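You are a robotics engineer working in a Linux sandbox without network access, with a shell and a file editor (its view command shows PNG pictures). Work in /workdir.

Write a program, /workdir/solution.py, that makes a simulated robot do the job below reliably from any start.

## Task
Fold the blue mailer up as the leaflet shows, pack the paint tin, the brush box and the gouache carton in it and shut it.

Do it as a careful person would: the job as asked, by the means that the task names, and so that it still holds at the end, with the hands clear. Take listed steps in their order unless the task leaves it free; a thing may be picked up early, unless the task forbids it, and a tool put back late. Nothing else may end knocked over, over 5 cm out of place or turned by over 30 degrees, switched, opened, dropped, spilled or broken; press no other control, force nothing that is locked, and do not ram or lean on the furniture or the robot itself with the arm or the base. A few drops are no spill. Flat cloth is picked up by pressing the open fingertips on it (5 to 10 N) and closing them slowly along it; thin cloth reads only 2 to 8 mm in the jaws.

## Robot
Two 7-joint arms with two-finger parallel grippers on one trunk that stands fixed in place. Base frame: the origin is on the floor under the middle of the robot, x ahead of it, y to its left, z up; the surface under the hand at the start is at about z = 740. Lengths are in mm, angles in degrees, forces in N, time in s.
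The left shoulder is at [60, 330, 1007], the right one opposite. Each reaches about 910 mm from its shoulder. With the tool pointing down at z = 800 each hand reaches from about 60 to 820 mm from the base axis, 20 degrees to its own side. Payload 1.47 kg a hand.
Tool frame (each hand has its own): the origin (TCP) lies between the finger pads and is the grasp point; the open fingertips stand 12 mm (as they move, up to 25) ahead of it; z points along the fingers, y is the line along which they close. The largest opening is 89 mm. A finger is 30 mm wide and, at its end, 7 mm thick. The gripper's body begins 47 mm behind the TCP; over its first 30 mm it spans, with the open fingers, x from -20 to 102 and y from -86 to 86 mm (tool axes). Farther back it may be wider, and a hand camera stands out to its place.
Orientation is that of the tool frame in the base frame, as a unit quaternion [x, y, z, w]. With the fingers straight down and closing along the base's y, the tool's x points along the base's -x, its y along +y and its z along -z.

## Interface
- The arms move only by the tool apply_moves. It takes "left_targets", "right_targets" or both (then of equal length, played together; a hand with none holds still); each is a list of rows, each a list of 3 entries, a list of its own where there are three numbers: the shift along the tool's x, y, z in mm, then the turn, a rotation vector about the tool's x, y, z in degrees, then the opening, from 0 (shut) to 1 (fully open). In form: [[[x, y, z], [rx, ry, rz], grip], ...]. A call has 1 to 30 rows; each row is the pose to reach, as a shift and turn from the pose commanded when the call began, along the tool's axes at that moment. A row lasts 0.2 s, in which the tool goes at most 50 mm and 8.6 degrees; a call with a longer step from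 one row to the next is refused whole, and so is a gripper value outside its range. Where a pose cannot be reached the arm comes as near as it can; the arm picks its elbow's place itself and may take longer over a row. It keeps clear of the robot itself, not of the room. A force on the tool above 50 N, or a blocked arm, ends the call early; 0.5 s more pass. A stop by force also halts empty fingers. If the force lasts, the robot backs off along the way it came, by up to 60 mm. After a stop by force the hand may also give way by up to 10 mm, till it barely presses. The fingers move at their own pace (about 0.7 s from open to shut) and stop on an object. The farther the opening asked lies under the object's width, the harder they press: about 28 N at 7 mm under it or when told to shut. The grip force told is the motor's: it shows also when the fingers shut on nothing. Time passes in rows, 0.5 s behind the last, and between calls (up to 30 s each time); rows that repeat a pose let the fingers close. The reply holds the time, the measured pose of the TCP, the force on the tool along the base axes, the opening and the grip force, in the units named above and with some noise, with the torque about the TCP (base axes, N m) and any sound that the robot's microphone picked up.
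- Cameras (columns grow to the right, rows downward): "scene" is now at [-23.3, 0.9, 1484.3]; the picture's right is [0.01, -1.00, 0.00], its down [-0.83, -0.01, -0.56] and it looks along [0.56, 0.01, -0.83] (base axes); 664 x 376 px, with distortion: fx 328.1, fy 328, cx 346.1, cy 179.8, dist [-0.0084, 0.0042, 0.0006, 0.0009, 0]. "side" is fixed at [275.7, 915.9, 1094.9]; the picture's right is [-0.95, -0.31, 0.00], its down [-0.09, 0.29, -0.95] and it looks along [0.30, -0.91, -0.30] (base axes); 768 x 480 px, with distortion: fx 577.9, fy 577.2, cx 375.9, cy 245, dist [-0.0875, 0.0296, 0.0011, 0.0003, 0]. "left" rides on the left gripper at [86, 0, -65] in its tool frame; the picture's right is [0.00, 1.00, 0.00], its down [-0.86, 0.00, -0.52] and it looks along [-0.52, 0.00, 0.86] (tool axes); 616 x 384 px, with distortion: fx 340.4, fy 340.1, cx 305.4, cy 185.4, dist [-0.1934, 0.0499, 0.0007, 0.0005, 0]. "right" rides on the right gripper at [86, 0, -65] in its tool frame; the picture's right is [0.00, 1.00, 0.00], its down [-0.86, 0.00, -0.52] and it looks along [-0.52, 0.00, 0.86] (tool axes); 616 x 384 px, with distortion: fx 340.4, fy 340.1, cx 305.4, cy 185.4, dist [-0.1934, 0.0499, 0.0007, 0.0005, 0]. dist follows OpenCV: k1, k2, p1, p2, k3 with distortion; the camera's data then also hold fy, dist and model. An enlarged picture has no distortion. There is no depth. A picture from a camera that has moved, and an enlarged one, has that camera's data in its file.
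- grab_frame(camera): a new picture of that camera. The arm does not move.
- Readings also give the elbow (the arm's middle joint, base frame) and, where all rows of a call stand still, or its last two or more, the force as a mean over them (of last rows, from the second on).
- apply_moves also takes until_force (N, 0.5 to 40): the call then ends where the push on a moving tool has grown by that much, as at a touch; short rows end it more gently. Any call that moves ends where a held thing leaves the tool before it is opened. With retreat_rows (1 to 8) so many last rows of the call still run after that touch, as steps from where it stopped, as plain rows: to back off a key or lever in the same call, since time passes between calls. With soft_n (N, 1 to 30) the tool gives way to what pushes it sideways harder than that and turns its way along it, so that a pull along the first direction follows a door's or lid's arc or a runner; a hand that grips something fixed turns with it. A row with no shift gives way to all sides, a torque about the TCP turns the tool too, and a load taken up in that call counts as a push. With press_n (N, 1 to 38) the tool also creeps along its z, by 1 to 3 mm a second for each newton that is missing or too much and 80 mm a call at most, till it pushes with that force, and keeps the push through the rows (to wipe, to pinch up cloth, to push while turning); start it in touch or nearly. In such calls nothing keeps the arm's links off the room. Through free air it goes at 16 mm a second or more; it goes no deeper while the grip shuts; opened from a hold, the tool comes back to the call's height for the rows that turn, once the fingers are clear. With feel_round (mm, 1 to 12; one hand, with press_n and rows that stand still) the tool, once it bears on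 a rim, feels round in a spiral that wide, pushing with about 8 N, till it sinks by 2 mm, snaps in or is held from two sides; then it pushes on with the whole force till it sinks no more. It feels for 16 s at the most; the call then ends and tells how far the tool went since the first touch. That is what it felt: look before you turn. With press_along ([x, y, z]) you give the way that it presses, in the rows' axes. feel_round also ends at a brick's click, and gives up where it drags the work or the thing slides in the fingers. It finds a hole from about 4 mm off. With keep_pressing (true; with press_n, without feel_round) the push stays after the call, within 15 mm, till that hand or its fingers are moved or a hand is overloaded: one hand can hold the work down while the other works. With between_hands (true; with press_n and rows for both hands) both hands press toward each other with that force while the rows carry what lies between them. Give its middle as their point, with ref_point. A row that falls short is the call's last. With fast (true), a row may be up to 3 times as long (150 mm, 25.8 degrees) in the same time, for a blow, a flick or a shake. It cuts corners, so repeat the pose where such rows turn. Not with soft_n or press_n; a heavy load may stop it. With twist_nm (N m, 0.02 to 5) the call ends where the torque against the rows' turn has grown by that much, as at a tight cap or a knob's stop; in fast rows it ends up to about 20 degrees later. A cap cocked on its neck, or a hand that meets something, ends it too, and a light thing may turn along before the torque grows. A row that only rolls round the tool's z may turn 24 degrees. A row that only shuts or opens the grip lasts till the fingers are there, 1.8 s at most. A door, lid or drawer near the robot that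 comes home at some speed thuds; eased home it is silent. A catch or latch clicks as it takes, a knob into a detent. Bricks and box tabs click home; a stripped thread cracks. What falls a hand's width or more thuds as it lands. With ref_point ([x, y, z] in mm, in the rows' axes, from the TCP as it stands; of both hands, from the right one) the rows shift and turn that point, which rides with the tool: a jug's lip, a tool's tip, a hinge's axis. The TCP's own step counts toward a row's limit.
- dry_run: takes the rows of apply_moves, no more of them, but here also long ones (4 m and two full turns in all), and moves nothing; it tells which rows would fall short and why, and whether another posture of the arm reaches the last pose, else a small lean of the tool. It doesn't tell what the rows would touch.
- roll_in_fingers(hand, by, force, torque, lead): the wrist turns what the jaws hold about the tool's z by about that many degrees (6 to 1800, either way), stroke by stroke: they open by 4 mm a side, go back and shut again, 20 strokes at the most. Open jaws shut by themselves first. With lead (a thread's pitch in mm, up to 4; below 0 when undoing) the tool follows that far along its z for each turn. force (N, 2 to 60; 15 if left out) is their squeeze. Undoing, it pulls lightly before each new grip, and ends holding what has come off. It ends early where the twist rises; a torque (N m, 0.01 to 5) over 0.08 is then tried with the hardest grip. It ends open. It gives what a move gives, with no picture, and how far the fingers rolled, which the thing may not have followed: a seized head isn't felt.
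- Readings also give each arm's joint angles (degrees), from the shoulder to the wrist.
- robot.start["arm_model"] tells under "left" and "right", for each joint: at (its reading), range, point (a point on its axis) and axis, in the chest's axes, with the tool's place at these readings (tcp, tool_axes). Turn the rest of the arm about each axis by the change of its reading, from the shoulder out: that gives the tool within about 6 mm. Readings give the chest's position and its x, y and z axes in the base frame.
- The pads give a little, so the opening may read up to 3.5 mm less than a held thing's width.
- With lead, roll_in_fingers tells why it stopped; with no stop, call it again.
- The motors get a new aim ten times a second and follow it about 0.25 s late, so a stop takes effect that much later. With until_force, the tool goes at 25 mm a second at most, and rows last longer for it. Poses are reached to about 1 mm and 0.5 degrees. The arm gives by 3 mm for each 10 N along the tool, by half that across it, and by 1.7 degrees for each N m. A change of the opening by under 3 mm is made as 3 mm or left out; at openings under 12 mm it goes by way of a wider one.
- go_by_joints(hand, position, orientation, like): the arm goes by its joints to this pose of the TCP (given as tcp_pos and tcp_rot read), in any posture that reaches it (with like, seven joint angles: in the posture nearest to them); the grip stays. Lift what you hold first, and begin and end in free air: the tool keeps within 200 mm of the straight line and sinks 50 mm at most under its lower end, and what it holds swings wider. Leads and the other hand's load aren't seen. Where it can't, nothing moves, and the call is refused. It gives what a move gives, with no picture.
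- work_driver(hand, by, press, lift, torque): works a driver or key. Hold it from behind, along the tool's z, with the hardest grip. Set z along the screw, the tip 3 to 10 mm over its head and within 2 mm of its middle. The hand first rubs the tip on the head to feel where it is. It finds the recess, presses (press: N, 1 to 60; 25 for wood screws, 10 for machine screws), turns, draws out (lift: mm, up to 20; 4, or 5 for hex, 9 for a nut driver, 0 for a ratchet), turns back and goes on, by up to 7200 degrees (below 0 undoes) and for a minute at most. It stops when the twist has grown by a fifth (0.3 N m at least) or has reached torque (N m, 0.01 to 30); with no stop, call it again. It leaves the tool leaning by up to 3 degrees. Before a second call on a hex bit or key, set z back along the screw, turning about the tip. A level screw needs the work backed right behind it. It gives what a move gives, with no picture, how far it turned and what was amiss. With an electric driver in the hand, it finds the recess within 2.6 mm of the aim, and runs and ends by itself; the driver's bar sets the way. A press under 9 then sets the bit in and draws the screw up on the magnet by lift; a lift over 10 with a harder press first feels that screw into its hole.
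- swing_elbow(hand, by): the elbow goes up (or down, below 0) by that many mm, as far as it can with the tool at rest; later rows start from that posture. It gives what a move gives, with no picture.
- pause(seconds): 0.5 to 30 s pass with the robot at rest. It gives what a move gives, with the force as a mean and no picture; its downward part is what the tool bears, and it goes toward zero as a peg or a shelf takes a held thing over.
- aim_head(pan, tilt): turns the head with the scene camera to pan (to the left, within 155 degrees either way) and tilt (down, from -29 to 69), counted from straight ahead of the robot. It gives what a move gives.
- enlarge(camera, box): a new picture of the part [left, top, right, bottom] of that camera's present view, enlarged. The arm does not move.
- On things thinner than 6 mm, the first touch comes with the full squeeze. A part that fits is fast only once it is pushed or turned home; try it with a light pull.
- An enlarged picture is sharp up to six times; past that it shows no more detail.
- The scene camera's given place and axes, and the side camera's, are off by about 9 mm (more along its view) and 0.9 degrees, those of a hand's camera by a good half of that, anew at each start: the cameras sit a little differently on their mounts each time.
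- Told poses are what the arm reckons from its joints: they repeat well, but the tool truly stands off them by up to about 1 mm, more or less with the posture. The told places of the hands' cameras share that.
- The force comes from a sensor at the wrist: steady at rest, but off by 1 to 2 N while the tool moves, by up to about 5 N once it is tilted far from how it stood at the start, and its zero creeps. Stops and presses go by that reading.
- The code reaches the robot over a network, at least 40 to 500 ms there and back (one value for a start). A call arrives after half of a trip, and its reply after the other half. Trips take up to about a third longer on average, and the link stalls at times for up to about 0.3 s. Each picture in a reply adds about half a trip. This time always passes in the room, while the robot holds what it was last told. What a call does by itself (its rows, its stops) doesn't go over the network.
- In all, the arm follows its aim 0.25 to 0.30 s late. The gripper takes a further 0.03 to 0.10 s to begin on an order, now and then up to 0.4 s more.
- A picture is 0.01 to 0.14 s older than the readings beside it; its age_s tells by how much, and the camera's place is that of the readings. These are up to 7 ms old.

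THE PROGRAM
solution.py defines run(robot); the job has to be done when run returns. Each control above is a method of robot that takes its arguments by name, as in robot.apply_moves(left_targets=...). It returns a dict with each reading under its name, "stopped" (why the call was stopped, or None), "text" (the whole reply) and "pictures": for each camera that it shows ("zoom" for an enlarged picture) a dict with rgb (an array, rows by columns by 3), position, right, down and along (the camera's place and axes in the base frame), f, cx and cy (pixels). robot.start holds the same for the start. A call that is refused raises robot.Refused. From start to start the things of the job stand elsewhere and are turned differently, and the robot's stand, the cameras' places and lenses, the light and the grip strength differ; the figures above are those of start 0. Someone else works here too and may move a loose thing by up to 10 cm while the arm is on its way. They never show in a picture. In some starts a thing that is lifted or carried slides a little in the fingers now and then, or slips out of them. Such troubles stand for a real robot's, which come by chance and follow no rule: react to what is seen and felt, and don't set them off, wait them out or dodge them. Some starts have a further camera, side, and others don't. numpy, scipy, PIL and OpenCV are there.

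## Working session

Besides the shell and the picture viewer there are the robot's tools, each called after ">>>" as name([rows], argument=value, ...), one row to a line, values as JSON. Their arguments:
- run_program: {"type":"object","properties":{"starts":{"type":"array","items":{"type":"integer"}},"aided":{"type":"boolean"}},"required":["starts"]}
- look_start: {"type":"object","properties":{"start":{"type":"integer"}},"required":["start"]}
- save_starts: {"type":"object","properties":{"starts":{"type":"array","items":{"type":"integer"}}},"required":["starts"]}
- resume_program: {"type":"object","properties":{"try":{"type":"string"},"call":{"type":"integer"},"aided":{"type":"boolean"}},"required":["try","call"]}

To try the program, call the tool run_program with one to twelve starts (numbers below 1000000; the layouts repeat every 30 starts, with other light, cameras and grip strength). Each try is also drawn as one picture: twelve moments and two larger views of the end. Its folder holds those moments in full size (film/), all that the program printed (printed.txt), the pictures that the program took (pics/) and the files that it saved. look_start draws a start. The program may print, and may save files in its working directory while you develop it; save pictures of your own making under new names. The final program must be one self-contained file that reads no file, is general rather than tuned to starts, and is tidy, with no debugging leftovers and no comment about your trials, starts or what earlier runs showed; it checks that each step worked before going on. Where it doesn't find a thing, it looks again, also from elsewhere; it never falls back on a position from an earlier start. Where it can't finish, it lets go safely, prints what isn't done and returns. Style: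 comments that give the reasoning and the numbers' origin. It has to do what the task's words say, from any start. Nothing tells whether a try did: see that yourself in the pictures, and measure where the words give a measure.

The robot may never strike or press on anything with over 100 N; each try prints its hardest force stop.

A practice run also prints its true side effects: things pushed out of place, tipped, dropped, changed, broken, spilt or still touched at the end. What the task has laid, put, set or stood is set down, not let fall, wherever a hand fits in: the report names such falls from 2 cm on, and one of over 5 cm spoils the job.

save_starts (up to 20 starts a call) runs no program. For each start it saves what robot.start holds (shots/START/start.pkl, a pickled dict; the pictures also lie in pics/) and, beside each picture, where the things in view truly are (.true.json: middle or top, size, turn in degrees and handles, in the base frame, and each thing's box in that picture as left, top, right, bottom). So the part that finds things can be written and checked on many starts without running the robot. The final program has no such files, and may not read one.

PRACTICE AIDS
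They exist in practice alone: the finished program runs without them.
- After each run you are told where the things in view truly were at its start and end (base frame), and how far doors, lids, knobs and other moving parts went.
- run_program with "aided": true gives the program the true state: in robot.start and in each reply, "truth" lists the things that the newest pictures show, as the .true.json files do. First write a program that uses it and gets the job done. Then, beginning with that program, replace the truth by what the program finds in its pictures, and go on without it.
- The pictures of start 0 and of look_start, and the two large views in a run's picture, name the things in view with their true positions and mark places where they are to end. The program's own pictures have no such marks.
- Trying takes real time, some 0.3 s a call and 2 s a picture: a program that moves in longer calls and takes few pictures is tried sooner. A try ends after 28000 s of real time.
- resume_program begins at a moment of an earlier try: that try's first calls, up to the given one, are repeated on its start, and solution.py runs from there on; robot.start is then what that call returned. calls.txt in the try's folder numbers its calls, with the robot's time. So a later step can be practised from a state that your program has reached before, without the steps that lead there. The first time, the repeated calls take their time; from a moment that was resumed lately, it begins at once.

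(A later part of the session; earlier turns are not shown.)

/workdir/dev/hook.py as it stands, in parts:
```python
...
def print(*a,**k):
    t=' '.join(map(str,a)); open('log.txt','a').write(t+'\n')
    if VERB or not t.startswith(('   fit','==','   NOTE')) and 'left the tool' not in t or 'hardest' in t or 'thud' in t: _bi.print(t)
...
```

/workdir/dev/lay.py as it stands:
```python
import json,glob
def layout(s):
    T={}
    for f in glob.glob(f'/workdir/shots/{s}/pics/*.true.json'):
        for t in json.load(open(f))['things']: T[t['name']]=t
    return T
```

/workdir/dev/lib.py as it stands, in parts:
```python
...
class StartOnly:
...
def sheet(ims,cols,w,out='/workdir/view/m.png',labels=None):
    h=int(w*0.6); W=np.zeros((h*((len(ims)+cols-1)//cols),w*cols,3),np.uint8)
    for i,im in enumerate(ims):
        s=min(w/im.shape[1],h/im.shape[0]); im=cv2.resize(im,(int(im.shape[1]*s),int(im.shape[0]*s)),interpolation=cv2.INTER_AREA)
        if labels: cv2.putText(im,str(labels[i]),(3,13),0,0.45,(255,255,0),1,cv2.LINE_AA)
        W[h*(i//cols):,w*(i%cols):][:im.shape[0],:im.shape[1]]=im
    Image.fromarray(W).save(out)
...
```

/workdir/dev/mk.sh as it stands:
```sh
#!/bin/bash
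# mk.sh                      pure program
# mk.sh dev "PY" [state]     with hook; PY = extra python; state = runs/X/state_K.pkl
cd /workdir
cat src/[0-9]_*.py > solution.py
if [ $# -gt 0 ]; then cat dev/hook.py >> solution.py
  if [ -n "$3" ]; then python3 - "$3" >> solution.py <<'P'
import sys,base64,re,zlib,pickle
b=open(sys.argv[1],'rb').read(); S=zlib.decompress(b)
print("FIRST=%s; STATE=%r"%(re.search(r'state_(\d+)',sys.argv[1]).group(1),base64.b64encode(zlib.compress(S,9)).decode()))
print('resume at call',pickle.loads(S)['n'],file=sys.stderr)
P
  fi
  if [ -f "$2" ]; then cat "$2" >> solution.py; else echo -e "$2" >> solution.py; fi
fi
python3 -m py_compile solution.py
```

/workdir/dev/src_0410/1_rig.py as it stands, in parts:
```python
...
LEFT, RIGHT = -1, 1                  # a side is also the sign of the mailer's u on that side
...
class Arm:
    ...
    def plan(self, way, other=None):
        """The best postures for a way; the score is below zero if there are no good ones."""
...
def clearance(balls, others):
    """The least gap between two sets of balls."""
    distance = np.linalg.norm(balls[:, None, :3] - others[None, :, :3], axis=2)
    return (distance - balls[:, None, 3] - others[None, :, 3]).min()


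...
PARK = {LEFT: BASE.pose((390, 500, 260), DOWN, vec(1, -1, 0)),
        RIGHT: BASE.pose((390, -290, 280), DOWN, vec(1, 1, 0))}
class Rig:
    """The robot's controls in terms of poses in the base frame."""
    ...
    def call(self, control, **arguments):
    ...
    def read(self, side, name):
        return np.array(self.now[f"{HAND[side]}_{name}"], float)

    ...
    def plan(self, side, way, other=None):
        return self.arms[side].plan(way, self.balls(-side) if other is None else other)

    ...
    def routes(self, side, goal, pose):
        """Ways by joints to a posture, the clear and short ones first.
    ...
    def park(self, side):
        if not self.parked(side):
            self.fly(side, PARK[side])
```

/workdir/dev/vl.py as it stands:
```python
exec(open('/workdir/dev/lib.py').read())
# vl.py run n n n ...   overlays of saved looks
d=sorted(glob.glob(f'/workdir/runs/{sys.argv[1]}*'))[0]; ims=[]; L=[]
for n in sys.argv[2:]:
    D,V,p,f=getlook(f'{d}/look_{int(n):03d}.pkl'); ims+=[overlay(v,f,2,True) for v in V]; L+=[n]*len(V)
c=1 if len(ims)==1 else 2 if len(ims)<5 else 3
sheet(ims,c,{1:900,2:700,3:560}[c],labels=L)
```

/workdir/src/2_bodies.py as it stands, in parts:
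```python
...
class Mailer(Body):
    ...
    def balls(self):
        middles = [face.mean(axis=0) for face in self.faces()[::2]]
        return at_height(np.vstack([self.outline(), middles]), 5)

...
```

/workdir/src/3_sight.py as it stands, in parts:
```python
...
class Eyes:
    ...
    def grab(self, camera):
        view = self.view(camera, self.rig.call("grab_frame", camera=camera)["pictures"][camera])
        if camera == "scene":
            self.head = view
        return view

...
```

```bash
cd /workdir; awk '$1>=133 && $1<=200' runs/071_start4/trace.txt | sed 's/LBE=[0-9]* //; s/LFE=[0-9]* //; s/RFE=[0-9]* //; s/ apply//' | cut -c1-170
```

```text
133 336s |l -67,-65,47 F-1,-0,1 g3 |r 109,-16,125 F3,1,-1 g0 | FW=89 RBE=88 RIW=6 ROW=84 RWT=7 @0,-3,3 -0 t1
134 340s |l -67,-65,46 F0,0,-0 g3 |r 96,-15,68 F-0,0,2 g75 | BW=83 FW=89 RBE=89 RIW=13 ROW=89 RWT=77 @0,-3,2 -0 t1
135 342s |l -67,-65,47 F1,-1,0 g3 |r 99,-15,25 F-1,1,1 g75 | BW=84 FW=89 RBE=89 RIW=51 ROW=89 RWT=88 @1,-4,2 -0 t1
136 344s |l -65,-64,47 F3,0,1 g3 |r 98,-15,25 F-3,0,0 g22 | BW=84 FW=89 RBE=89 RIW=81 ROW=89 RWT=86 @4,-2,4 -0 t1
137 346s |l -67,-65,47 F-0,0,0 g3 |r 99,-15,25 F0,1,0 g14 | BW=84 FW=88 RBE=90 RIW=104 ROW=90 RWT=71 @0,-3,3 -0 t1
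138 348s |l -68,-65,47 F-2,0,-1 g3 |r 99,-15,24 F3,-0,4 g12 | BW=84 FW=89 RBE=90 RIW=107 ROW=90 RWT=69 @0,-3,2 -0 t1
139 349s |l -68,-65,46 F-3,0,-2 g3 |r 99,-15,23 F5,-1,8 g12 | BW=84 FW=89 RBE=90 RIW=108 ROW=90 RWT=69 @-0,-3,2 -0
140 351s |l -68,-65,46 F-3,0,-2 g3 |r 99,-15,22 F6,-2,13 g11 | BW=84 FW=89 RBE=90 RIW=109 ROW=90 RWT=69 @-0,-3,2 -0
141 352s |l -68,-65,46 F-3,0,-2 g3 |r 98,-14,19 F8,-1,14 g11 | BW=84 FW=89 RBE=90 RIW=109 ROW=90 RWT=69 @-0,-3,2 -0
142 354s |l -68,-65,46 F-3,0,-2 g3 |r 98,-14,15 F7,-0,14 g11 | BW=84 FW=89 RBE=90 RIW=110 ROW=90 RWT=69 @-1,-2,2 -0
143 355s |l -68,-65,47 F-4,-0,-1 g3 |r 99,-14,5 F3,1,7 g10 | BW=84 FW=90 RBE=90 RIW=104 ROW=90 RWT=76 @-2,-2,3 -0 t1
144 357s |l -68,-65,47 F-3,-0,-1 g3 |r 99,-14,6 F2,1,2 g10 | BW=84 FW=90 RBE=90 RIW=104 ROW=90 RWT=76 @-0,-3,2 -0
145 359s |l -67,-65,47 F-0,-0,1 g3 |r 99,-15,24 F-0,0,0 g14 | BW=84 FW=89 RBE=90 RIW=103 ROW=90 RWT=76 @0,-3,3 -0 t1
146 361s |l -68,-65,47 F-3,-0,1 g3 |r 100,-14,25 F3,1,1 g10 | BW=84 FW=89 RBE=90 RIW=104 ROW=90 RWT=76 @-0,-3,3 -0 t1
147 362s |l -68,-65,47 F-3,-0,1 g3 |r 100,-15,25 F2,0,0 g10 | BW=84 FW=89 RBE=90 RIW=104 ROW=90 RWT=76 @-0,-3,3 -0 t1
148 364s |l -68,-65,47 F-3,-0,-1 g3 |r 99,-15,24 F4,-0,4 g10 | BW=84 FW=89 RBE=90 RIW=104 ROW=90 RWT=77 @-1,-2,2 -0
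149 366s |l -68,-65,46 F-3,0,-1 g3 |r 99,-14,23 F5,-1,7 g9 | BW=84 FW=89 RBE=90 RIW=104 ROW=90 RWT=77 @-1,-2,2 -0 t1
150 367s |l -68,-65,47 F-4,-0,-1 g3 |r 99,-14,19 F4,0,7 g10 | BW=84 FW=89 RBE=90 RIW=102 ROW=90 RWT=78 @-2,-2,2 -0 t1
151 369s |l -68,-65,47 F-4,0,-0 g3 |r 99,-14,15 F5,0,7 g10 | BW=84 FW=89 RBE=90 RIW=102 ROW=90 RWT=79 @-2,-2,2 -0 t1
152 370s |l -69,-65,47 F-4,-0,-0 g3 |r 98,-14,11 F4,0,7 g10 | BW=84 FW=90 RBE=90 RIW=101 ROW=90 RWT=79 @-2,-2,3 1 t1
153 372s |l -69,-65,47 F-4,-0,-0 g3 |r 98,-14,7 F5,0,7 g10 | BW=84 FW=90 RBE=90 RIW=101 ROW=90 RWT=80 @-2,-2,3 -0 t1
154 373s |l -68,-65,47 F-3,-0,0 g3 |r 99,-14,6 F3,0,1 g10 | BW=84 FW=90 RBE=90 RIW=101 ROW=90 RWT=80 @-2,-2,3 1 t1
155 375s |l -67,-65,47 F-0,0,1 g3 |r 99,-15,25 F-0,0,0 g14 | BW=84 FW=89 RBE=90 RIW=101 ROW=90 RWT=79 @0,-3,3 -0 t1
156 377s |l -68,-65,47 F-3,-0,1 g3 |r 100,-14,24 F3,0,1 g9 | BW=84 FW=89 RBE=90 RIW=102 ROW=90 RWT=78 @-0,-3,3 -0 t1
157 379s |l -68,-65,47 F-3,-0,1 g3 |r 100,-14,24 F3,0,0 g10 | BW=84 FW=89 RBE=90 RIW=102 ROW=90 RWT=78 @-0,-3,3 -0 t1
158 380s |l -68,-65,47 F-3,-0,0 g3 |r 99,-15,24 F3,-1,4 g9 | BW=84 FW=89 RBE=90 RIW=102 ROW=90 RWT=78 @-0,-3,3 -0 t1
159 382s |l -68,-65,47 F-4,1,-1 g3 |r 99,-14,24 F7,-2,9 g10 | BW=84 FW=89 RBE=90 RIW=102 ROW=90 RWT=79 @-1,-2,3 -0 t1
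160 384s |l -69,-65,47 F-4,1,-1 g3 |r 98,-14,23 F8,-2,14 g10 | BW=84 FW=89 RBE=90 RIW=102 ROW=90 RWT=79 @-2,-2,3 -0 t1
161 385s |l -69,-65,47 F-5,1,-1 g3 |r 98,-14,23 F12,-3,20 g10 | BW=84 FW=89 RBE=90 RIW=102 ROW=90 RWT=79 @-2,-2,3 -0 t1
162 386s |l -69,-65,47 F-5,1,-1 g3 |r 98,-14,23 F13,-4,24 g10 | BW=84 FW=89 RBE=90 RIW=101 ROW=90 RWT=79 @-2,-2,3 1 t1
163 388s |l -69,-65,47 F-5,1,-2 g3 |r 97,-14,23 F16,-5,30 g10 | BW=84 FW=89 RBE=90 RIW=101 ROW=90 RWT=80 @-3,-2,3 1 t1
164 390s |l -68,-65,47 F-3,-0,-0 g3 |r 98,-14,23 F3,0,1 g10 | BW=87 FW=89 RBE=90 RIW=101 ROW=90 RWT=80 @-2,-2,3 1 t1
165 392s |l -67,-65,47 F0,-0,0 g3 |r 98,-14,23 F0,0,0 g26 | BW=88 FW=89 RBE=90 RIW=100 ROW=90 RWT=79 @1,-4,2 -0 t1
166 394s |l -67,-65,47 F-0,0,0 g3 |r 148,-55,135 F0,0,0 g26 | BW=88 FW=89 RIW=100 ROW=90 RWT=79 @1,-4,3 -0 t1
167 go_by 397s |l -67,-65,47 F-0,-0,0 g3 | BW=88 FW=89 RIW=100 lid=-21 @1,-4,3 -0 t1
169 403s |l 5,-127,47 F-0,0,0 g3 | BW=88 FW=89 RIW=100 lid=-21 @65,-58,3 7 t1
171 404s |l -68,-64,46 F-0,-0,2 g3 | BW=88 FW=90 RIW=100 lid=-21 @-0,-2,2 0
172 406s |l -68,-65,45 F-0,-0,0 g60 | BW=88 FW=90 RIW=100 lid=-21 @-0,-2,1 0
173 408s |l -68,-65,137 F-1,0,0 g60 | BW=88 FW=90 RWT=79 lid=-21 @-0,-2,1 0
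174 go_by 412s | BW=88 FW=90 lid=-21 @-0,-2,1 0
176 go_by 416s |r 67,-62,137 F0,0,0 g26 | BW=88 FW=90 RBE=90 RIW=100 ROW=90 RWT=79 lid=-21 @0,-2,1 -0
177 418s |r 68,-62,98 F-0,0,0 g60 | BW=88 FW=90 RBE=90 RIW=100 ROW=90 RWT=79 lid=-21 @0,-2,1 -0
179 420s |r 68,-61,45 F-0,0,0 g60 | BW=88 FW=90 RBE=90 RIW=100 ROW=90 RWT=79 lid=-21 @1,-2,1 -0
180 422s |r 68,-61,45 F-0,0,0 g3 | BW=88 FW=90 RBE=90 RIW=101 ROW=90 RWT=79 lid=-21 @0,0,2 -0
181 426s |r 68,-65,47 F-0,0,-0 g3 | BW=88 FW=89 RBE=90 RIW=101 ROW=90 RWT=79 lid=-21 @1,-4,3 -0 t1
184 429s |r 68,-65,47 F-0,0,-0 g3 | BW=88 FW=89 RBE=90 RIW=101 ROW=90 RWT=79 lid=-21 @1,-3,3 -1 t1
185 go_by 435s |l -279,-15,85 F-3,0,2 g0 |r 68,-65,47 F0,0,-0 g3 | BW=88 FW=89 RBE=90 RIW=101 ROW=90 RWT=79 lid=-21 @1,-3,3 -1 t1
186 437s |l -275,-15,8 F-3,0,2 g0 |r 72,-64,51 F0,0,-1 g3 | BW=88 FW=89 RBE=90 RIW=101 ROW=90 RWT=79 @2,-3,12 -1 t5
187 438s |l -236,-15,7 F-3,0,2 g0 |r 72,-64,50 F0,0,-1 g3 | BW=88 FW=89 RBE=90 RIW=101 ROW=90 RWT=79 @2,-3,12 -1 t5
188 439s |l -236,-15,7 F-3,0,2 g0 |r 68,-64,48 F1,-0,0 g3 | BW=88 FW=89 LIW=3 LOW=7 LWT=4 RBE=90 RIW=101 ROW=90 RWT=79 @1,-3,4 -1 t1
189 444s |l -109,-15,124 F-3,0,2 g0 |r 68,-65,48 F0,0,0 g3 | FW=88 LIW=6 LOW=83 LWT=7 RBE=90 RIW=101 ROW=90 RWT=79 @1,-2,3 -1 t1
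190 447s |l -96,-14,69 F-0,-1,2 g75 |r 68,-64,47 F-0,0,-1 g3 | FW=89 LIW=12 LOW=88 LWT=78 RBE=90 RIW=101 ROW=90 RWT=79 @1,-2,3 -1 t1
191 450s |l -98,-15,26 F0,0,3 g76 |r 68,-64,47 F-0,0,-1 g3 | FW=89 LIW=40 LOW=89 LWT=98 RBE=90 RIW=101 ROW=90 RWT=79 @1,-2,3 -1 t1
192 452s |l -95,-16,24 F5,-1,2 g23 |r 65,-64,49 F-5,1,-2 g3 | FW=89 LIW=73 LOW=89 LWT=91 RBE=90 RIW=101 ROW=90 RWT=79 @-2,-3,4 0 t2
193 454s |l -96,-16,25 F3,-1,2 g18 |r 66,-64,48 F-3,1,-2 g3 | FW=89 LIW=93 LOW=89 LWT=78 RBE=90 RIW=101 ROW=90 RWT=79 @-1,-3,3 0 t1
194 456s |l -97,-15,24 F6,-3,10 g16 |r 66,-64,47 F-7,2,-7 g3 | FW=89 LIW=98 LOW=89 LWT=74 RBE=90 RIW=101 ROW=90 RWT=79 @-1,-2,3 -1 t1
195 457s |l -98,-14,21 F2,-3,9 g10 |r 68,-64,47 F-3,2,-3 g3 | FW=89 LIW=100 LOW=90 LWT=81 RBE=90 RIW=101 ROW=90 RWT=79 @1,-1,3 -1 t1
196 459s |l -98,-13,18 F2,-2,10 g10 |r 68,-64,47 F-2,2,-2 g3 | FW=89 LIW=99 LOW=90 LWT=81 RBE=90 RIW=101 ROW=90 RWT=79 @1,-1,3 -1 t1
197 460s |l -98,-13,14 F2,-0,10 g10 |r 68,-64,47 F-3,2,-2 g3 | FW=89 LIW=99 LOW=90 LWT=81 RBE=90 RIW=101 ROW=90 RWT=79 @1,-2,3 -1 t1
198 462s |l -98,-12,10 F2,0,10 g10 |r 68,-64,47 F-3,2,-2 g3 | FW=90 LIW=99 LOW=90 LWT=81 RBE=90 RIW=101 ROW=90 RWT=79 @1,-2,3 -1 t1
199 464s |l -98,-12,10 F1,-1,2 g10 |r 68,-64,47 F-1,1,-2 g3 | FW=90 LIW=99 LOW=90 LWT=81 RBE=90 RIW=101 ROW=90 RWT=79 @1,-2,3 -1 t1
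200 465s |l -98,-12,10 F-0,-0,1 g27 |r 68,-65,48 F-0,0,-0 g3 | FW=90 LIW=98 LOW=90 LWT=81 RBE=90 RIW=101 ROW=90 RWT=79 @2,-3,3 -1 t1
```

```bash
cd /workdir; grep -n "RIW=\(9\|1[01]\)" runs/056_start0/trace.txt | head -14 | sed 's/LBE=[0-9]* //; s/LFE=[0-9]* //; s/RFE=[0-9]* //; s/ apply//' | cut -c1-170; grep -h "grip_force\|grip" runs/071_start1/calls.txt | head -3; head -c 1500 runs/071_start1/calls.txt
```

```text
34:134 316s |l -66,-64,48 F2,0,0 g3 |r 99,-14,25 F-2,-1,0 g16 | BW=84 FW=88 RBE=90 RIW=98 ROW=89 RWT=74 @2,-3,3 0 t1
35:135 318s |l -67,-64,48 F-2,-0,-0 g3 |r 100,-14,24 F3,0,1 g10 | BW=84 FW=88 RBE=90 RIW=103 ROW=90 RWT=76 @1,-2,3 0 t1
36:136 320s |l -68,-64,47 F-3,-0,-1 g3 |r 99,-14,19 F4,0,3 g10 | BW=84 FW=89 RBE=90 RIW=100 ROW=90 RWT=79 @-0,-3,3 0 t1
37:137 322s |l -66,-64,48 F0,0,0 g3 |r 100,-14,19 F0,-0,-0 g27 | BW=84 FW=88 RBE=90 RIW=100 ROW=90 RWT=79 @2,-3,3 0 t1
38:138 325s |l -66,-64,48 F0,-0,1 g3 |r 149,-55,134 F0,-0,-1 g27 | BW=84 FW=88 RIW=100 ROW=90 RWT=79 @1,-3,3 0 t1
39:139 go_by 328s |l -66,-64,48 F-0,0,1 g3 | BW=84 FW=88 RIW=100 RWT=79 @2,-3,3 0 t1
40:141 330s |l -65,-77,43 F1,1,1 g3 | BW=84 FW=84 RIW=100 RWT=80 @2,-4,12 0 t10
41:142 331s |l -65,-78,43 F0,1,1 g60 | BW=84 FW=84 RIW=100 RWT=80 @3,-12,1 0
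42:143 332s |l -65,-93,132 F0,1,0 g60 | BW=84 FW=84 RIW=100 RWT=80 lid=-20 @3,-12,1 0
1 1.2 s aim_head
2 4.5 s go_by_joints
3 7.0 s go_by_joints
4 7.1 s grab_frame
5 8.0 s enlarge
6 12.1 s go_by_joints
7 13.2 s pause
8 13.3 s grab_frame
9 15.4 s go_by_joints
10 16.5 s pause
11 16.6 s grab_frame
12 19.5 s go_by_joints
13 20.6 s pause
14 20.6 s grab_frame
15 20.8 s grab_frame
16 23.7 s go_by_joints
17 27.3 s go_by_joints
18 28.4 s pause
19 28.6 s grab_frame
20 30.6 s go_by_joints
21 31.7 s pause
22 31.7 s grab_frame
23 31.9 s grab_frame
24 35.0 s go_by_joints
25 35.7 s enlarge
26 39.3 s apply_moves
27 42.4 s go_by_joints
28 43.4 s apply_moves
29 46.1 s go_by_joints
30 47.2 s apply_moves
31 47.2 s enlarge
32 48.7 s apply_moves
33 50.7 s apply_moves
34 52.5 s apply_moves
35 54.2 s apply_moves
36 55.8 s apply_moves
37 57.2 s apply_moves
38 58.7 s apply_moves
39 59.9 s apply_moves
40 61.3 s apply_moves
41 63.5 s apply_moves
42 64.8 s apply_moves
43 70.2 s apply_moves
44 76.4 s apply_moves
45 78.3 s apply_moves
46 79.6 s apply_moves
47 82.1 s go_by_joints
48 83.2 s apply_moves
49 85.7 s go_by_joints
50 85.8 s enlarge
51 86.2 s enlarge
52 89.3 s go_by_joints
53 91.0 s apply_moves
54 91.0 s enlarge
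55 92.6 s apply_moves
56 94.1 s apply_moves
57 99.4 s apply_moves
58 99.5 s enlarge
59 99.8 s enlarge
60 105.7 s go_by_joints
61 107.2 s apply_moves
62 108.8 s apply_moves
63 111.0 s apply_moves
64 112.4 s apply_moves
65 113.9 s apply_moves
66 120.5 s apply_moves
67 122.3 s apply_moves
68 124.0 s apply_moves
69 126.7 s apply_moves
70 131.3 s pause
71 132.5 s apply_moves
72 1
```

```bash
cd /workdir; cat runs/071_start2/log.txt | cut -c1-200; awk '$1>=52 && $1<=87' runs/071_start2/trace.txt | sed 's/ apply//' | cut -c1-170
```

```text
   fit 4 s0.50 (415,125,-103) e(13,8,0)
   fit 24 s1.00 (402,116,-103) e(0,-1,0)
== 0 finding the mailer n=24 t=45 
   fit 25 s1.00 (402,116,-103) e(0,-1,0) front=1/0?
   fit 31 s1.00 (402,116,-103) e(0,-1,0)
   fit 50 s1.00 (399,117,-103) e(0,-1,0) front=57/56?
== 1 olding up the front wall n=50 t=104 
   fit 51 s1.00 (399,117,-103) e(0,-1,0) front=57/56?
   fit 54 s0.95 (399,118,-103) e(0,-0,0)
   fit 58 s0.99 (452,244,-66) e(1,-1,0)
   fit 59 s1.00 (452,244,-66) e(1,-1,0) back=-1/-0 lid=2/-0? LW=-0/0?
   fit 77 s0.80 (452,247,-66) e(2,2,-0)t1 back=74/42 lid=-32/29? LBE=-27/0 LW=-9/-0 RBE=-28/0
   at call 77 BW=42 FW=90 lid=29
Trouble in folding up the back wall: the back wall stands at 74 degrees only.
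   fit 85 s0.67 (457,249,-66) e(4,4,-1) front=57/60 back=75/41 lid=-36/27 LBE=-27/0 LW=-10/-0
   fit 87 s0.67 (457,249,-66) e(4,4,-1) front=57/60 back=75/41 lid=-36/27 LBE=-27/0 LW=-10/-0
   at call 87 BW=41 FW=60 lid=27
Trouble in folding up the back wall: the mailer does not look as it should.
Not done: folding up the back wall, folding in the left ears, folding in the right ears, locking the right side wall, locking the left side wall, opening the lid wide, packing the paint tin, packing t
BW=41 FW=60 lid=27
52 go_by 108s |r 68,-94,130 F0,-0,0 g0 | FW=56 @-1,-0,1 -0
53 110s |r 69,-94,91 F0,0,0 g60 | FW=56 @-1,-0,1 -0
55 113s |r 68,-76,42 F0,0,0 g60 | FW=56 @-0,-0,1 -0
56 114s |r 67,-74,45 F-0,2,5 g3 | FW=69 @0,5,1 -0
57 119s |r -44,13,49 F1,-0,3 g3 | FW=89 @-136,22,1 37
60 go_by 128s |l -184,210,108 F0,-1,-1 g0 |r 67,-63,49 F-1,0,2 g3 | FW=89 @-1,-1,2 -0
61 130s |l -184,210,26 F-0,-0,-0 g40 |r 66,-86,101 F0,-0,-0 g3 | FW=50 lid=2 @-1,-3,49 -0 t11
62 132s |l -120,211,26 F-2,0,-1 g40 |r 67,-86,101 F2,-0,-0 g3 | FW=51 LLW=3 lid=2 @1,-1,50 -1 t9
63 134s |l -94,210,28 F-2,-1,-1 g40 |r 65,-59,49 F2,0,3 g3 | BW=4 FW=98 LLW=8 lid=2 @-0,-0,6 -1 t4
64 136s |l -105,209,14 F1,-3,0 g16 |r 64,-59,49 F0,1,3 g3 | BW=4 FW=94 LLW=24 @-4,-1,2 -0
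65 142s |l -105,209,13 F2,-3,-0 g3 |r 63,-59,49 F-1,2,3 g3 | BW=2 FW=94 LLW=38 @-5,-0,3 1 t1
66 149s |l -113,73,150 F-2,4,1 g6 |r 64,-62,49 F2,-4,6 g4 | BW=51 FW=101 LLW=-4 lid=39 @-7,-12,7 5 t5
67 151s |l -111,41,149 F3,4,9 g8 |r 64,-62,49 F1,-3,5 g4 | BW=78 FW=96 LLW=-5 lid=22 @-7,-12,1 4
68 153s |l -112,41,149 F2,4,8 g8 |r 66,-91,41 F4,-7,8 g4 | BW=78 FW=58 LLW=-6 lid=23 @-7,-10,1 5
69 156s |l -107,-19,116 F8,3,28 g26 |r 66,-91,41 F3,-6,7 g4 | FW=58 LLW=-8 lid=64 @-7,-10,1 5
70 pause 161s |l -108,-19,116 F7,3,28 g26 |r 65,-91,41 F3,-6,7 g4 | FW=58 LLW=-8 lid=64 @-8,-10,1 5
71 pause 166s |l -108,-19,116 F7,3,27 g27 |r 65,-91,41 F2,-6,6 g4 | FW=58 LLW=-8 lid=64 @-8,-10,1 5
72 pause 171s |l -108,-19,116 F6,3,27 g27 |r 65,-91,41 F2,-6,6 g4 | FW=58 LLW=-8 lid=64 @-8,-10,1 5
73 176s |l -110,79,149 F1,2,-0 g6 |r 64,-89,41 F1,-4,5 g4 | BW=72 FW=58 LLW=-4 lid=11 @-8,-7,3 4 t1
74 178s |l -110,79,148 F1,2,-1 g5 |r 63,-65,49 F-0,-3,4 g4 | BW=71 FW=90 LLW=-4 lid=11 @-8,-9,3 4 t1
75 179s |l -110,78,148 F1,-0,-0 g50 |r 63,-63,49 F-1,-1,3 g3 | BW=58 FW=90 LLW=-2 lid=29 @-3,-2,3 1 t1
76 181s |l -217,84,177 F1,-1,-0 g50 |r 65,-63,49 F-1,-0,3 g3 | BW=42 FW=90 @-2,-2,3 -0 t1
78 183s |l -214,82,177 F0,-1,-1 g50 |r 68,-63,49 F-1,-0,3 g3 | BW=42 FW=90 @1,-2,3 0 t1
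79 185s |r 68,-63,49 F-1,-0,3 g3 | BW=42 FW=90 lid=28 @1,-2,3 0 t1
80 187s |r 69,-76,45 F-1,1,4 g3 | BW=41 FW=69 lid=27 @2,1,2 0
81 190s |r 69,-76,46 F0,-0,-0 g60 | BW=41 FW=60 lid=27 @2,1,1 1
82 191s |r 70,-96,130 F-0,-0,0 g60 | BW=41 FW=60 lid=27 @2,1,1 1
83 go_by 193s | BW=41 lid=27 @2,1,1 1
84 go_by 197s | BW=41 FW=60 lid=27 @2,1,1 1
```

```bash
cd /workdir; cat runs/071_start3/log.txt | cut -c1-200; awk '$1>=60 && $1<=78' runs/071_start1/trace.txt | sed 's/ apply//' | cut -c1-170;  awk '$1>=54 && $1<=72' runs/071_start4/trace.txt | sed 's/ apply//' | cut -c1-170
```

```text
   STOP 2 stopped (right hand): the arm was blocked; the commanded pose is now the measured one
   at call 2 
Trouble in finding the mailer: stopped (right hand): the arm was blocked; the commanded pose is now the measured one.
   fit 6 s0.50 (571,265,-71) e(-10,10,0)
   fit 19 s0.99 (583,254,-71) e(2,-1,-0)
== 0 finding the mailer n=19 t=25 
   fit 20 s1.00 (582,254,-71) e(1,-1,-0) front=1/0
   fit 26 s1.00 (582,254,-71) e(1,-1,-0)
   fit 46 s1.00 (580,255,-71) e(2,-0,-0) front=53/57
== 1 olding up the front wall n=46 t=79 
   fit 47 s1.00 (581,254,-71) e(3,-1,-0) front=57/57
   fit 50 s0.69 (591,258,-71) e(13,3,0)
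   fit 52 s0.37 (579,295,-70) e(1,40,1)
   at call 52 FW=57
Trouble in folding up the back wall: the mailer does not look as it should.
   fit 56 s1.00 (581,254,-71) e(3,-1,-0) front=52/57
   fit 59 s0.72 (591,258,-71) e(13,3,0)
   at call 59 FW=57
Trouble in folding up the back wall: the mailer is 11 mm and 0 degrees off its place.
Not done: folding up the back wall, folding in the left ears, folding in the right ears, locking the right side wall, locking the left side wall, opening the lid wide, packing the paint tin, packing t
FW=57
60 go_by 106s |l -184,210,108 F-1,-0,0 g0 |r 67,-63,49 F0,-0,3 g3 | FW=89 @-1,-2,1 0
61 107s |l -184,210,26 F-1,-0,1 g40 |r 68,-86,103 F0,1,-1 g3 | FW=51 lid=2 @-0,-4,49 0 t11
62 109s |l -120,210,25 F-2,0,0 g40 |r 68,-86,103 F2,1,-1 g3 | FW=53 LLW=3 lid=2 @3,-2,50 -1 t9
63 111s |l -95,210,28 F-2,0,-1 g40 |r 67,-59,49 F3,0,3 g3 | BW=4 FW=98 LLW=8 lid=2 @0,-1,6 -1 t4
64 112s |l -105,209,14 F2,-2,0 g16 |r 65,-60,49 F-1,2,3 g3 | BW=3 FW=94 LLW=24 @-3,-2,2 0 t1
65 114s |l -105,209,13 F1,-2,0 g3 |r 65,-60,49 F-1,2,3 g3 | BW=2 FW=94 LLW=39 lid=-2 @-3,-3,2 1 t1
66 120s |l -113,73,151 F-2,5,2 g3 |r 66,-64,49 F2,-5,6 g4 | BW=56 FW=104 LLW=-2 ROW=2 lid=27 @-5,-14,9 3 t7
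67 122s |l -111,40,146 F1,5,1 g3 |r 66,-64,49 F1,-4,6 g4 | BW=89 FW=99 LLW=-3 @-5,-13,3 3 t2
68 124s |l -113,40,146 F-0,4,1 g3 |r 64,-91,41 F-1,-2,4 g3 | BW=95 FW=59 LLW=-2 lid=-6 @-7,-6,4 2 t2
69 127s |l -109,-24,113 F1,-5,27 g3 |r 63,-91,41 F-2,-1,3 g3 | FW=57 LBE=-9 LLW=-2 lid=-35 @-7,-6,1 2
70 pause 131s |l -109,-25,109 F1,-5,17 g3 |r 63,-91,41 F-2,-1,3 g3 | FW=57 LBE=-22 LLW=-2 lid=-40 @-7,-6,1 2
71 132s |l -109,-26,107 F-1,-9,26 g3 |r 63,-91,41 F-2,-1,3 g3 | FW=57 LBE=-26 LLW=-2 lid=-43 @-7,-6,1 2
72 pause 137s |l -109,-26,105 F0,-8,18 g3 |r 63,-90,42 F-3,-0,3 g3 | FW=57 LBE=-38 LLW=-2 lid=-46 @-6,-5,1 2
73 pause 142s |l -109,-26,103 F1,-7,15 g3 |r 63,-90,41 F-3,0,3 g3 | FW=57 LBE=-42 LLW=-2 lid=-46 @-6,-5,1 2
74 146s |l -109,77,148 F3,-1,-0 g3 |r 64,-89,42 F-2,1,2 g3 | BW=83 FW=58 LBE=-20 LLW=-2 lid=-7 @-5,-3,5 1 t2
75 148s |l -109,77,147 F3,-1,-1 g3 |r 63,-65,50 F-3,0,3 g3 | BW=83 FW=90 LBE=-20 LLW=-2 RBE=-20 lid=-6 @-6,-4,5 1 t2
76 150s |l -108,77,147 F-0,-0,0 g50 |r 65,-64,50 F-1,0,3 g3 | BW=85 FW=89 LBE=-20 RBE=-20 lid=-13 @-3,-3,3 0 t1
77 151s |l -217,84,176 F-0,-0,0 g50 |r 66,-64,50 F-1,0,3 g3 | BW=85 FW=89 LBE=-20 RBE=-20 lid=-13 @-2,-3,3 0 t1
54 go_by 116s |l -184,211,108 F-1,1,2 g0 |r 67,-64,52 F1,0,6 g3 | FW=88 @-0,-1,1 -0
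55 117s |l -184,210,26 F-2,1,2 g40 |r 68,-80,105 F1,-0,-0 g3 | FW=60 lid=2 @-0,-3,46 -0 t11
56 119s |l -120,211,25 F-3,2,1 g40 |r 69,-79,105 F2,-1,-0 g3 | BW=2 FW=61 LLW=4 lid=2 @3,-1,46 -1 t10
57 122s |l -95,210,28 F-5,2,1 g40 |r 68,-59,52 F4,-2,7 g4 | BW=4 FW=97 LLW=13 lid=2 @2,0,4 -2 t3
58 123s |l -104,209,14 F0,-1,3 g18 |r 65,-59,52 F-0,2,5 g3 | BW=4 FW=94 LLW=22 @-3,-0,2 -0 t1
59 125s |l -105,209,13 F0,-1,2 g3 |r 64,-59,52 F-1,2,5 g3 | BW=2 FW=93 LLW=39 @-5,-1,3 1 t1
60 132s |l -114,73,151 F-4,7,4 g3 |r 64,-63,51 F1,-5,7 g5 | BW=55 FW=102 LLW=-3 lid=31 @-8,-15,6 5 t4
61 134s |l -112,42,151 F-1,8,12 g4 |r 64,-63,51 F1,-5,7 g5 | BW=84 FW=98 LLW=-3 lid=9 @-8,-15,1 5
62 136s |l -112,42,151 F-2,7,13 g3 |r 66,-94,46 F7,-12,13 g5 | BW=84 FW=60 LLW=-4 lid=8 @-8,-13,1 5
63 139s |l -108,-24,117 F-0,-4,36 g3 |r 60,-91,43 F-3,-1,4 g3 | FW=56 LBE=-11 lid=-36 @-9,-3,1 1
64 pause 144s |l -108,-25,112 F-0,-4,22 g3 |r 60,-91,43 F-3,-1,4 g3 | FW=56 LBE=-32 lid=-43 @-9,-3,1 1
65 145s |l -108,-26,110 F-3,-8,32 g3 |r 60,-91,43 F-4,-1,4 g3 | FW=56 LBE=-38 lid=-46 @-9,-2,1 1
66 pause 150s |l -108,-26,104 F-0,-5,15 g3 |r 60,-90,43 F-4,-0,4 g3 | FW=56 LBE=-60 lid=-52 @-10,-2,1 1
67 pause 155s |l -108,-26,104 F0,-4,14 g3 |r 60,-90,43 F-4,-0,3 g3 | FW=56 LBE=-62 lid=-52 @-9,-1,1 1
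68 159s |l -109,78,149 F2,2,2 g3 |r 61,-89,43 F-1,0,4 g3 | BW=86 FW=56 LBE=-33 lid=-9 @-8,-1,3 2 t1
69 161s |l -108,77,148 F2,1,1 g3 |r 61,-65,53 F-4,2,4 g4 | BW=87 FW=87 LBE=-33 RBE=-33 lid=-9 @-9,-2,2 2 t1
70 163s |l -109,77,148 F-2,2,2 g50 |r 62,-64,53 F-2,1,4 g3 | BW=88 FW=88 LBE=-33 RBE=-33 lid=-18 @-6,-1,2 1 t1
71 165s |l -217,83,176 F-2,2,2 g50 |r 63,-64,53 F-1,1,4 g3 | BW=88 FW=88 LBE=-33 RBE=-33 lid=-18 @-5,-2,2 -0
```

```bash
cd /workdir; export OMP_NUM_THREADS=1; python3 dev/vl.py 071_start3 47 50 59 ; cat dev/lib.py; head -5 runs/071_start3/printed.txt; ls runs/071_start3/film runs/071_start3/pics | head -40
```

```text
import glob,json,pickle,time,sys
exec(compile(''.join(open(_f).read() for _f in sorted(glob.glob('/workdir/src/[0-9]_*.py'))),'/workdir/solution.py','exec'))
from PIL import Image
np.set_printoptions(precision=1,suppress=True,linewidth=200)
exec(open('/workdir/dev/lay.py').read())
class StartOnly:
    Refused=type('Refused',(Exception,),{})
    def __init__(s,n): s.start=pickle.load(open(f'/workdir/shots/{n}/start.pkl','rb'))
def overlay(view,body,scale=1,all_=False):
    im=np.clip(view.raw*(140/np.median(view.raw))**0.7,0,255).astype(np.uint8); im[view.open<0.5]=im[view.open<0.5]*0.75
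    im=cv2.resize(im,None,fx=scale,fy=scale,interpolation=cv2.INTER_CUBIC)
    F=body.faces(); pairs,n=view.rim(F); P=view.project(np.vstack(F))
    px=lambda p:tuple(int(c*16) for c in (p+0.5)*scale-0.5)
    if all_:
        for i in view.shown(F): cv2.polylines(im,[np.array([px(p) for p in view.project(F[i])],np.int32)],True,(255,160,0),1,cv2.LINE_AA,4)
    if len(pairs):
        m=P[pairs].mean(1); d=view.edges(body.colour,m,n,4)
        for a,e in zip(m,d): cv2.circle(im,px(a),18,(255,0,0) if np.isnan(e) else (255,255,0) if abs(e)>1.5 else (0,255,0),-1,cv2.LINE_AA,4)
    return im
def sheet(ims,cols,w,out='/workdir/view/m.png',labels=None):
    h=int(w*0.6); W=np.zeros((h*((len(ims)+cols-1)//cols),w*cols,3),np.uint8)
    for i,im in enumerate(ims):
        s=min(w/im.shape[1],h/im.shape[0]); im=cv2.resize(im,(int(im.shape[1]*s),int(im.shape[0]*s)),interpolation=cv2.INTER_AREA)
        if labels: cv2.putText(im,str(labels[i]),(3,13),0,0.45,(255,255,0),1,cv2.LINE_AA)
        W[h*(i//cols):,w*(i%cols):][:im.shape[0],:im.shape[1]]=im
    Image.fromarray(W).save(out)
import zlib
def load(p): return pickle.loads(zlib.decompress(open(p,'rb').read()))
def unpack_view(d,mounts,colours):
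    v=object.__new__(View); v.camera=d['camera']; v.raw=cv2.imdecode(np.frombuffer(d['png'],np.uint8),-1).astype(np.float32); v.told=d['told']; v.focal=d['focal']; v.centre=d['centre']; v.lens=d['lens']; v.open=cv2.imdecode(np.frombuffer(d['open'],np.uint8),-1).astype(np.float32)/255
    v.remount(mounts[v.camera]); v.balance(colours[v.camera]); return v
def room_pic(room,view):
    im=sample(view.raw,view.project(room.grid)); im=np.clip(im*(140/np.median(view.raw))**0.7,0,255).astype(np.uint8)
    im=cv2.resize(im,None,fx=2,fy=2); 
    for m,c in (((room.inside>0).astype(np.uint8),(0,255,0)),(room.taken,(255,0,0))):
        cs,_=cv2.findContours(cv2.resize(m,None,fx=2,fy=2,interpolation=cv2.INTER_NEAREST),cv2.RETR_LIST,cv2.CHAIN_APPROX_NONE); cv2.drawContours(im,cs,-1,c,1)
    return np.ascontiguousarray(im[::-1,::-1])

def getlook(p):
    D=load(p); V=[unpack_view(d,D['mounts'],D['colours']) for d in D['views']]
    b={'blue':Mailer(0,0,0),'red':TIN,'green':BRUSH_BOX,'white':CARTON}[D['kind']]
    return D,V,b.but(D['prior']),b.but(D['found'])
   STOP 2 stopped (right hand): the arm was blocked; the commanded pose is now the measured one
   at call 2 
Trouble in finding the mailer: stopped (right hand): the arm was blocked; the commanded pose is now the measured one.
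   at call 52 FW=57
Trouble in folding up the back wall: the mailer does not look as it should.
runs/071_start3/film:
00_0s.png
01_10s.png
02_22s.png
03_23s.png
04_31s.png
05_43s.png
06_53s.png
07_63s.png
08_76s.png
09_82s.png
10_89s.png
11_97s.png

runs/071_start3/pics:
000_left.json
000_left.png
000_right.json
000_right.png
000_scene.json
000_scene.png
000_side.json
000_side.png
007_scene.json
007_scene.png
008_zoom.json
008_zoom.png
012_left.json
012_left.png
015_left.json
015_left.png
019_left.json
019_left.png
020_scene.json
020_scene.png
022_scene.json
022_scene.png
023_zoom.json
023_zoom.png
031_zoom.json
```

View /workdir/view/m.png

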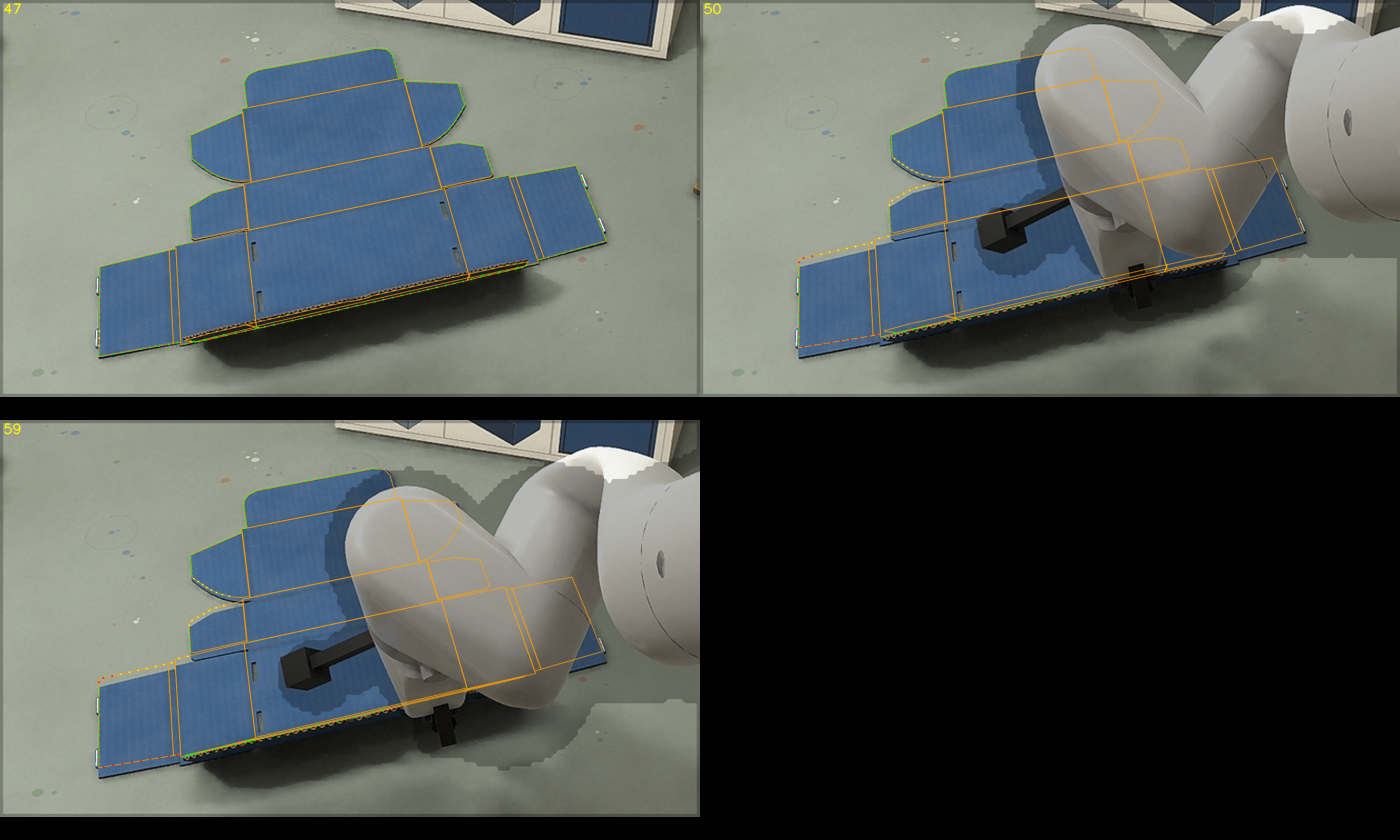

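```bash
cd /workdir; export OMP_NUM_THREADS=1; python3 - <<'E'
exec(open('dev/lib.py').read())
ims=[np.array(Image.open(p).convert('RGB')) for p in ('runs/071_start3/film/00_0s.png','runs/071_start3/film/01_10s.png','runs/071_start3/pics/000_scene.png','runs/071_start3/pics/000_side.png')]
sheet(ims,2,700)
for n in (3,):
    r=StartOnly(n); 
    for k,v in r.start.items():
        if k.startswith('right_'): print(k,v)
    rig=Rig(r); q=rig.read(RIGHT,'joint angles'); g=rig.plan(RIGHT,[PARK[RIGHT]]).postures[0]; print(q,g)
    for t in np.linspace(0,1,6):
        b=rig.arms[RIGHT].balls(q+(g-q)*t,88); print(t,(b[:,1]-b[:,3]).min(), clearance(b,rig.balls(LEFT)))
    print([len(x) for x in rig.routes(RIGHT,g,PARK[RIGHT])])
E
head -4 runs/071_start3/calls.txt; cat dev/lay.py | head -30
```

```text
right_tcp_pos [438.6, -148.7, 1023.9]
right_tcp_rot [-0.001, 1.0, 0.0, 0.0]
right_force [0.0, 0.0, 0.0]
right_moment [0.0, 0.0, 0.0]
right_opening 88.9
right_grip_force 0.1
right_joint angles [56.7, -13.0, -28.2, 119.5, -6.4, 72.0, -149.0]
right_elbow [70.1, -361.1, 1303.0]
[  56.7  -13.   -28.2  119.5   -6.4   72.  -149. ] [  6.9 -28.8   0.  131.3  -0.   77.5 -38.1]
0.0 -457.6699843718717 201.60027568690123
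0.2 -467.20870352701974 244.68160509195081
0.4 -471.0031903533775 258.1853375837032
0.6000000000000001 -468.39422330966954 269.8685288436312
0.8 -459.0583097517 299.8222592456905
1.0 -443.0432593802802 346.4455012266132
[1, 1, 1, 1, 2, 2]
1 1.3 s aim_head
2 3.8 s go_by_joints
3 6.2 s go_by_joints
4 8.7 s go_by_joints
import json,glob
def layout(s):
    T={}
    for f in glob.glob(f'/workdir/shots/{s}/pics/*.true.json'):
        for t in json.load(open(f))['things']: T[t['name']]=t
    return T
```

View /workdir/view/m.png

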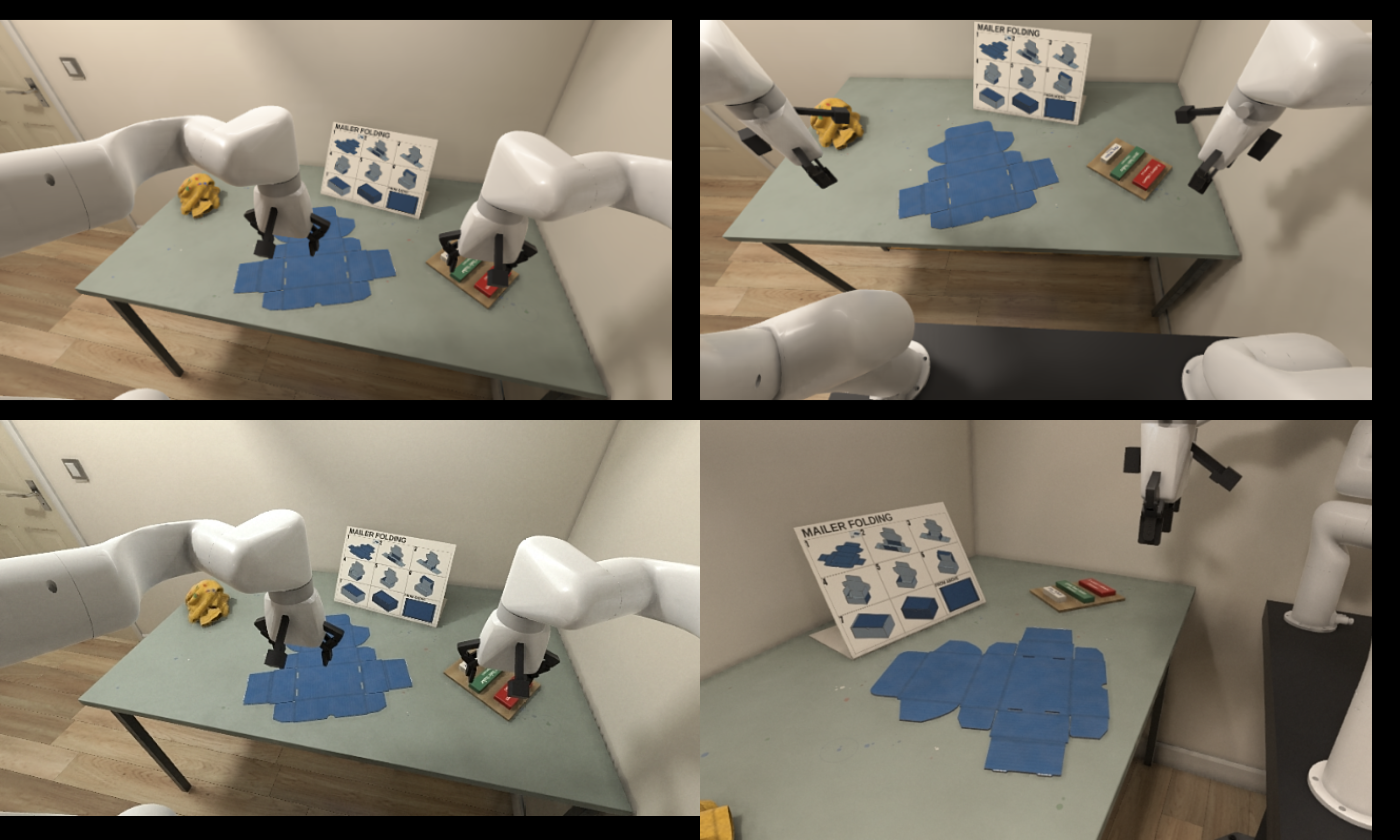

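```bash
cd /workdir; cat > dev/x.py <<'E'
def exp(job):
    rig=job.rig
    rig.call("aim_head", pan=3, tilt=54)
    try: rig.park(RIGHT)
    except Trouble as t: pass
    print(rig.now['text'][:900]); q=rig.read(RIGHT,'joint angles'); b=rig.balls(RIGHT); i=np.argmin(b[:,1]-b[:,3]); print(q,b[i])
    try: rig.park(RIGHT)
    except Trouble as t: pass
    rig.park(LEFT)
    rig.call("aim_head", pan=-60, tilt=45); job.eyes.grab('scene')
STEPS=[('x',exp)]; FIRST=0
E
dev/mk.sh dev dev/x.py
```

```text
(no output)
```

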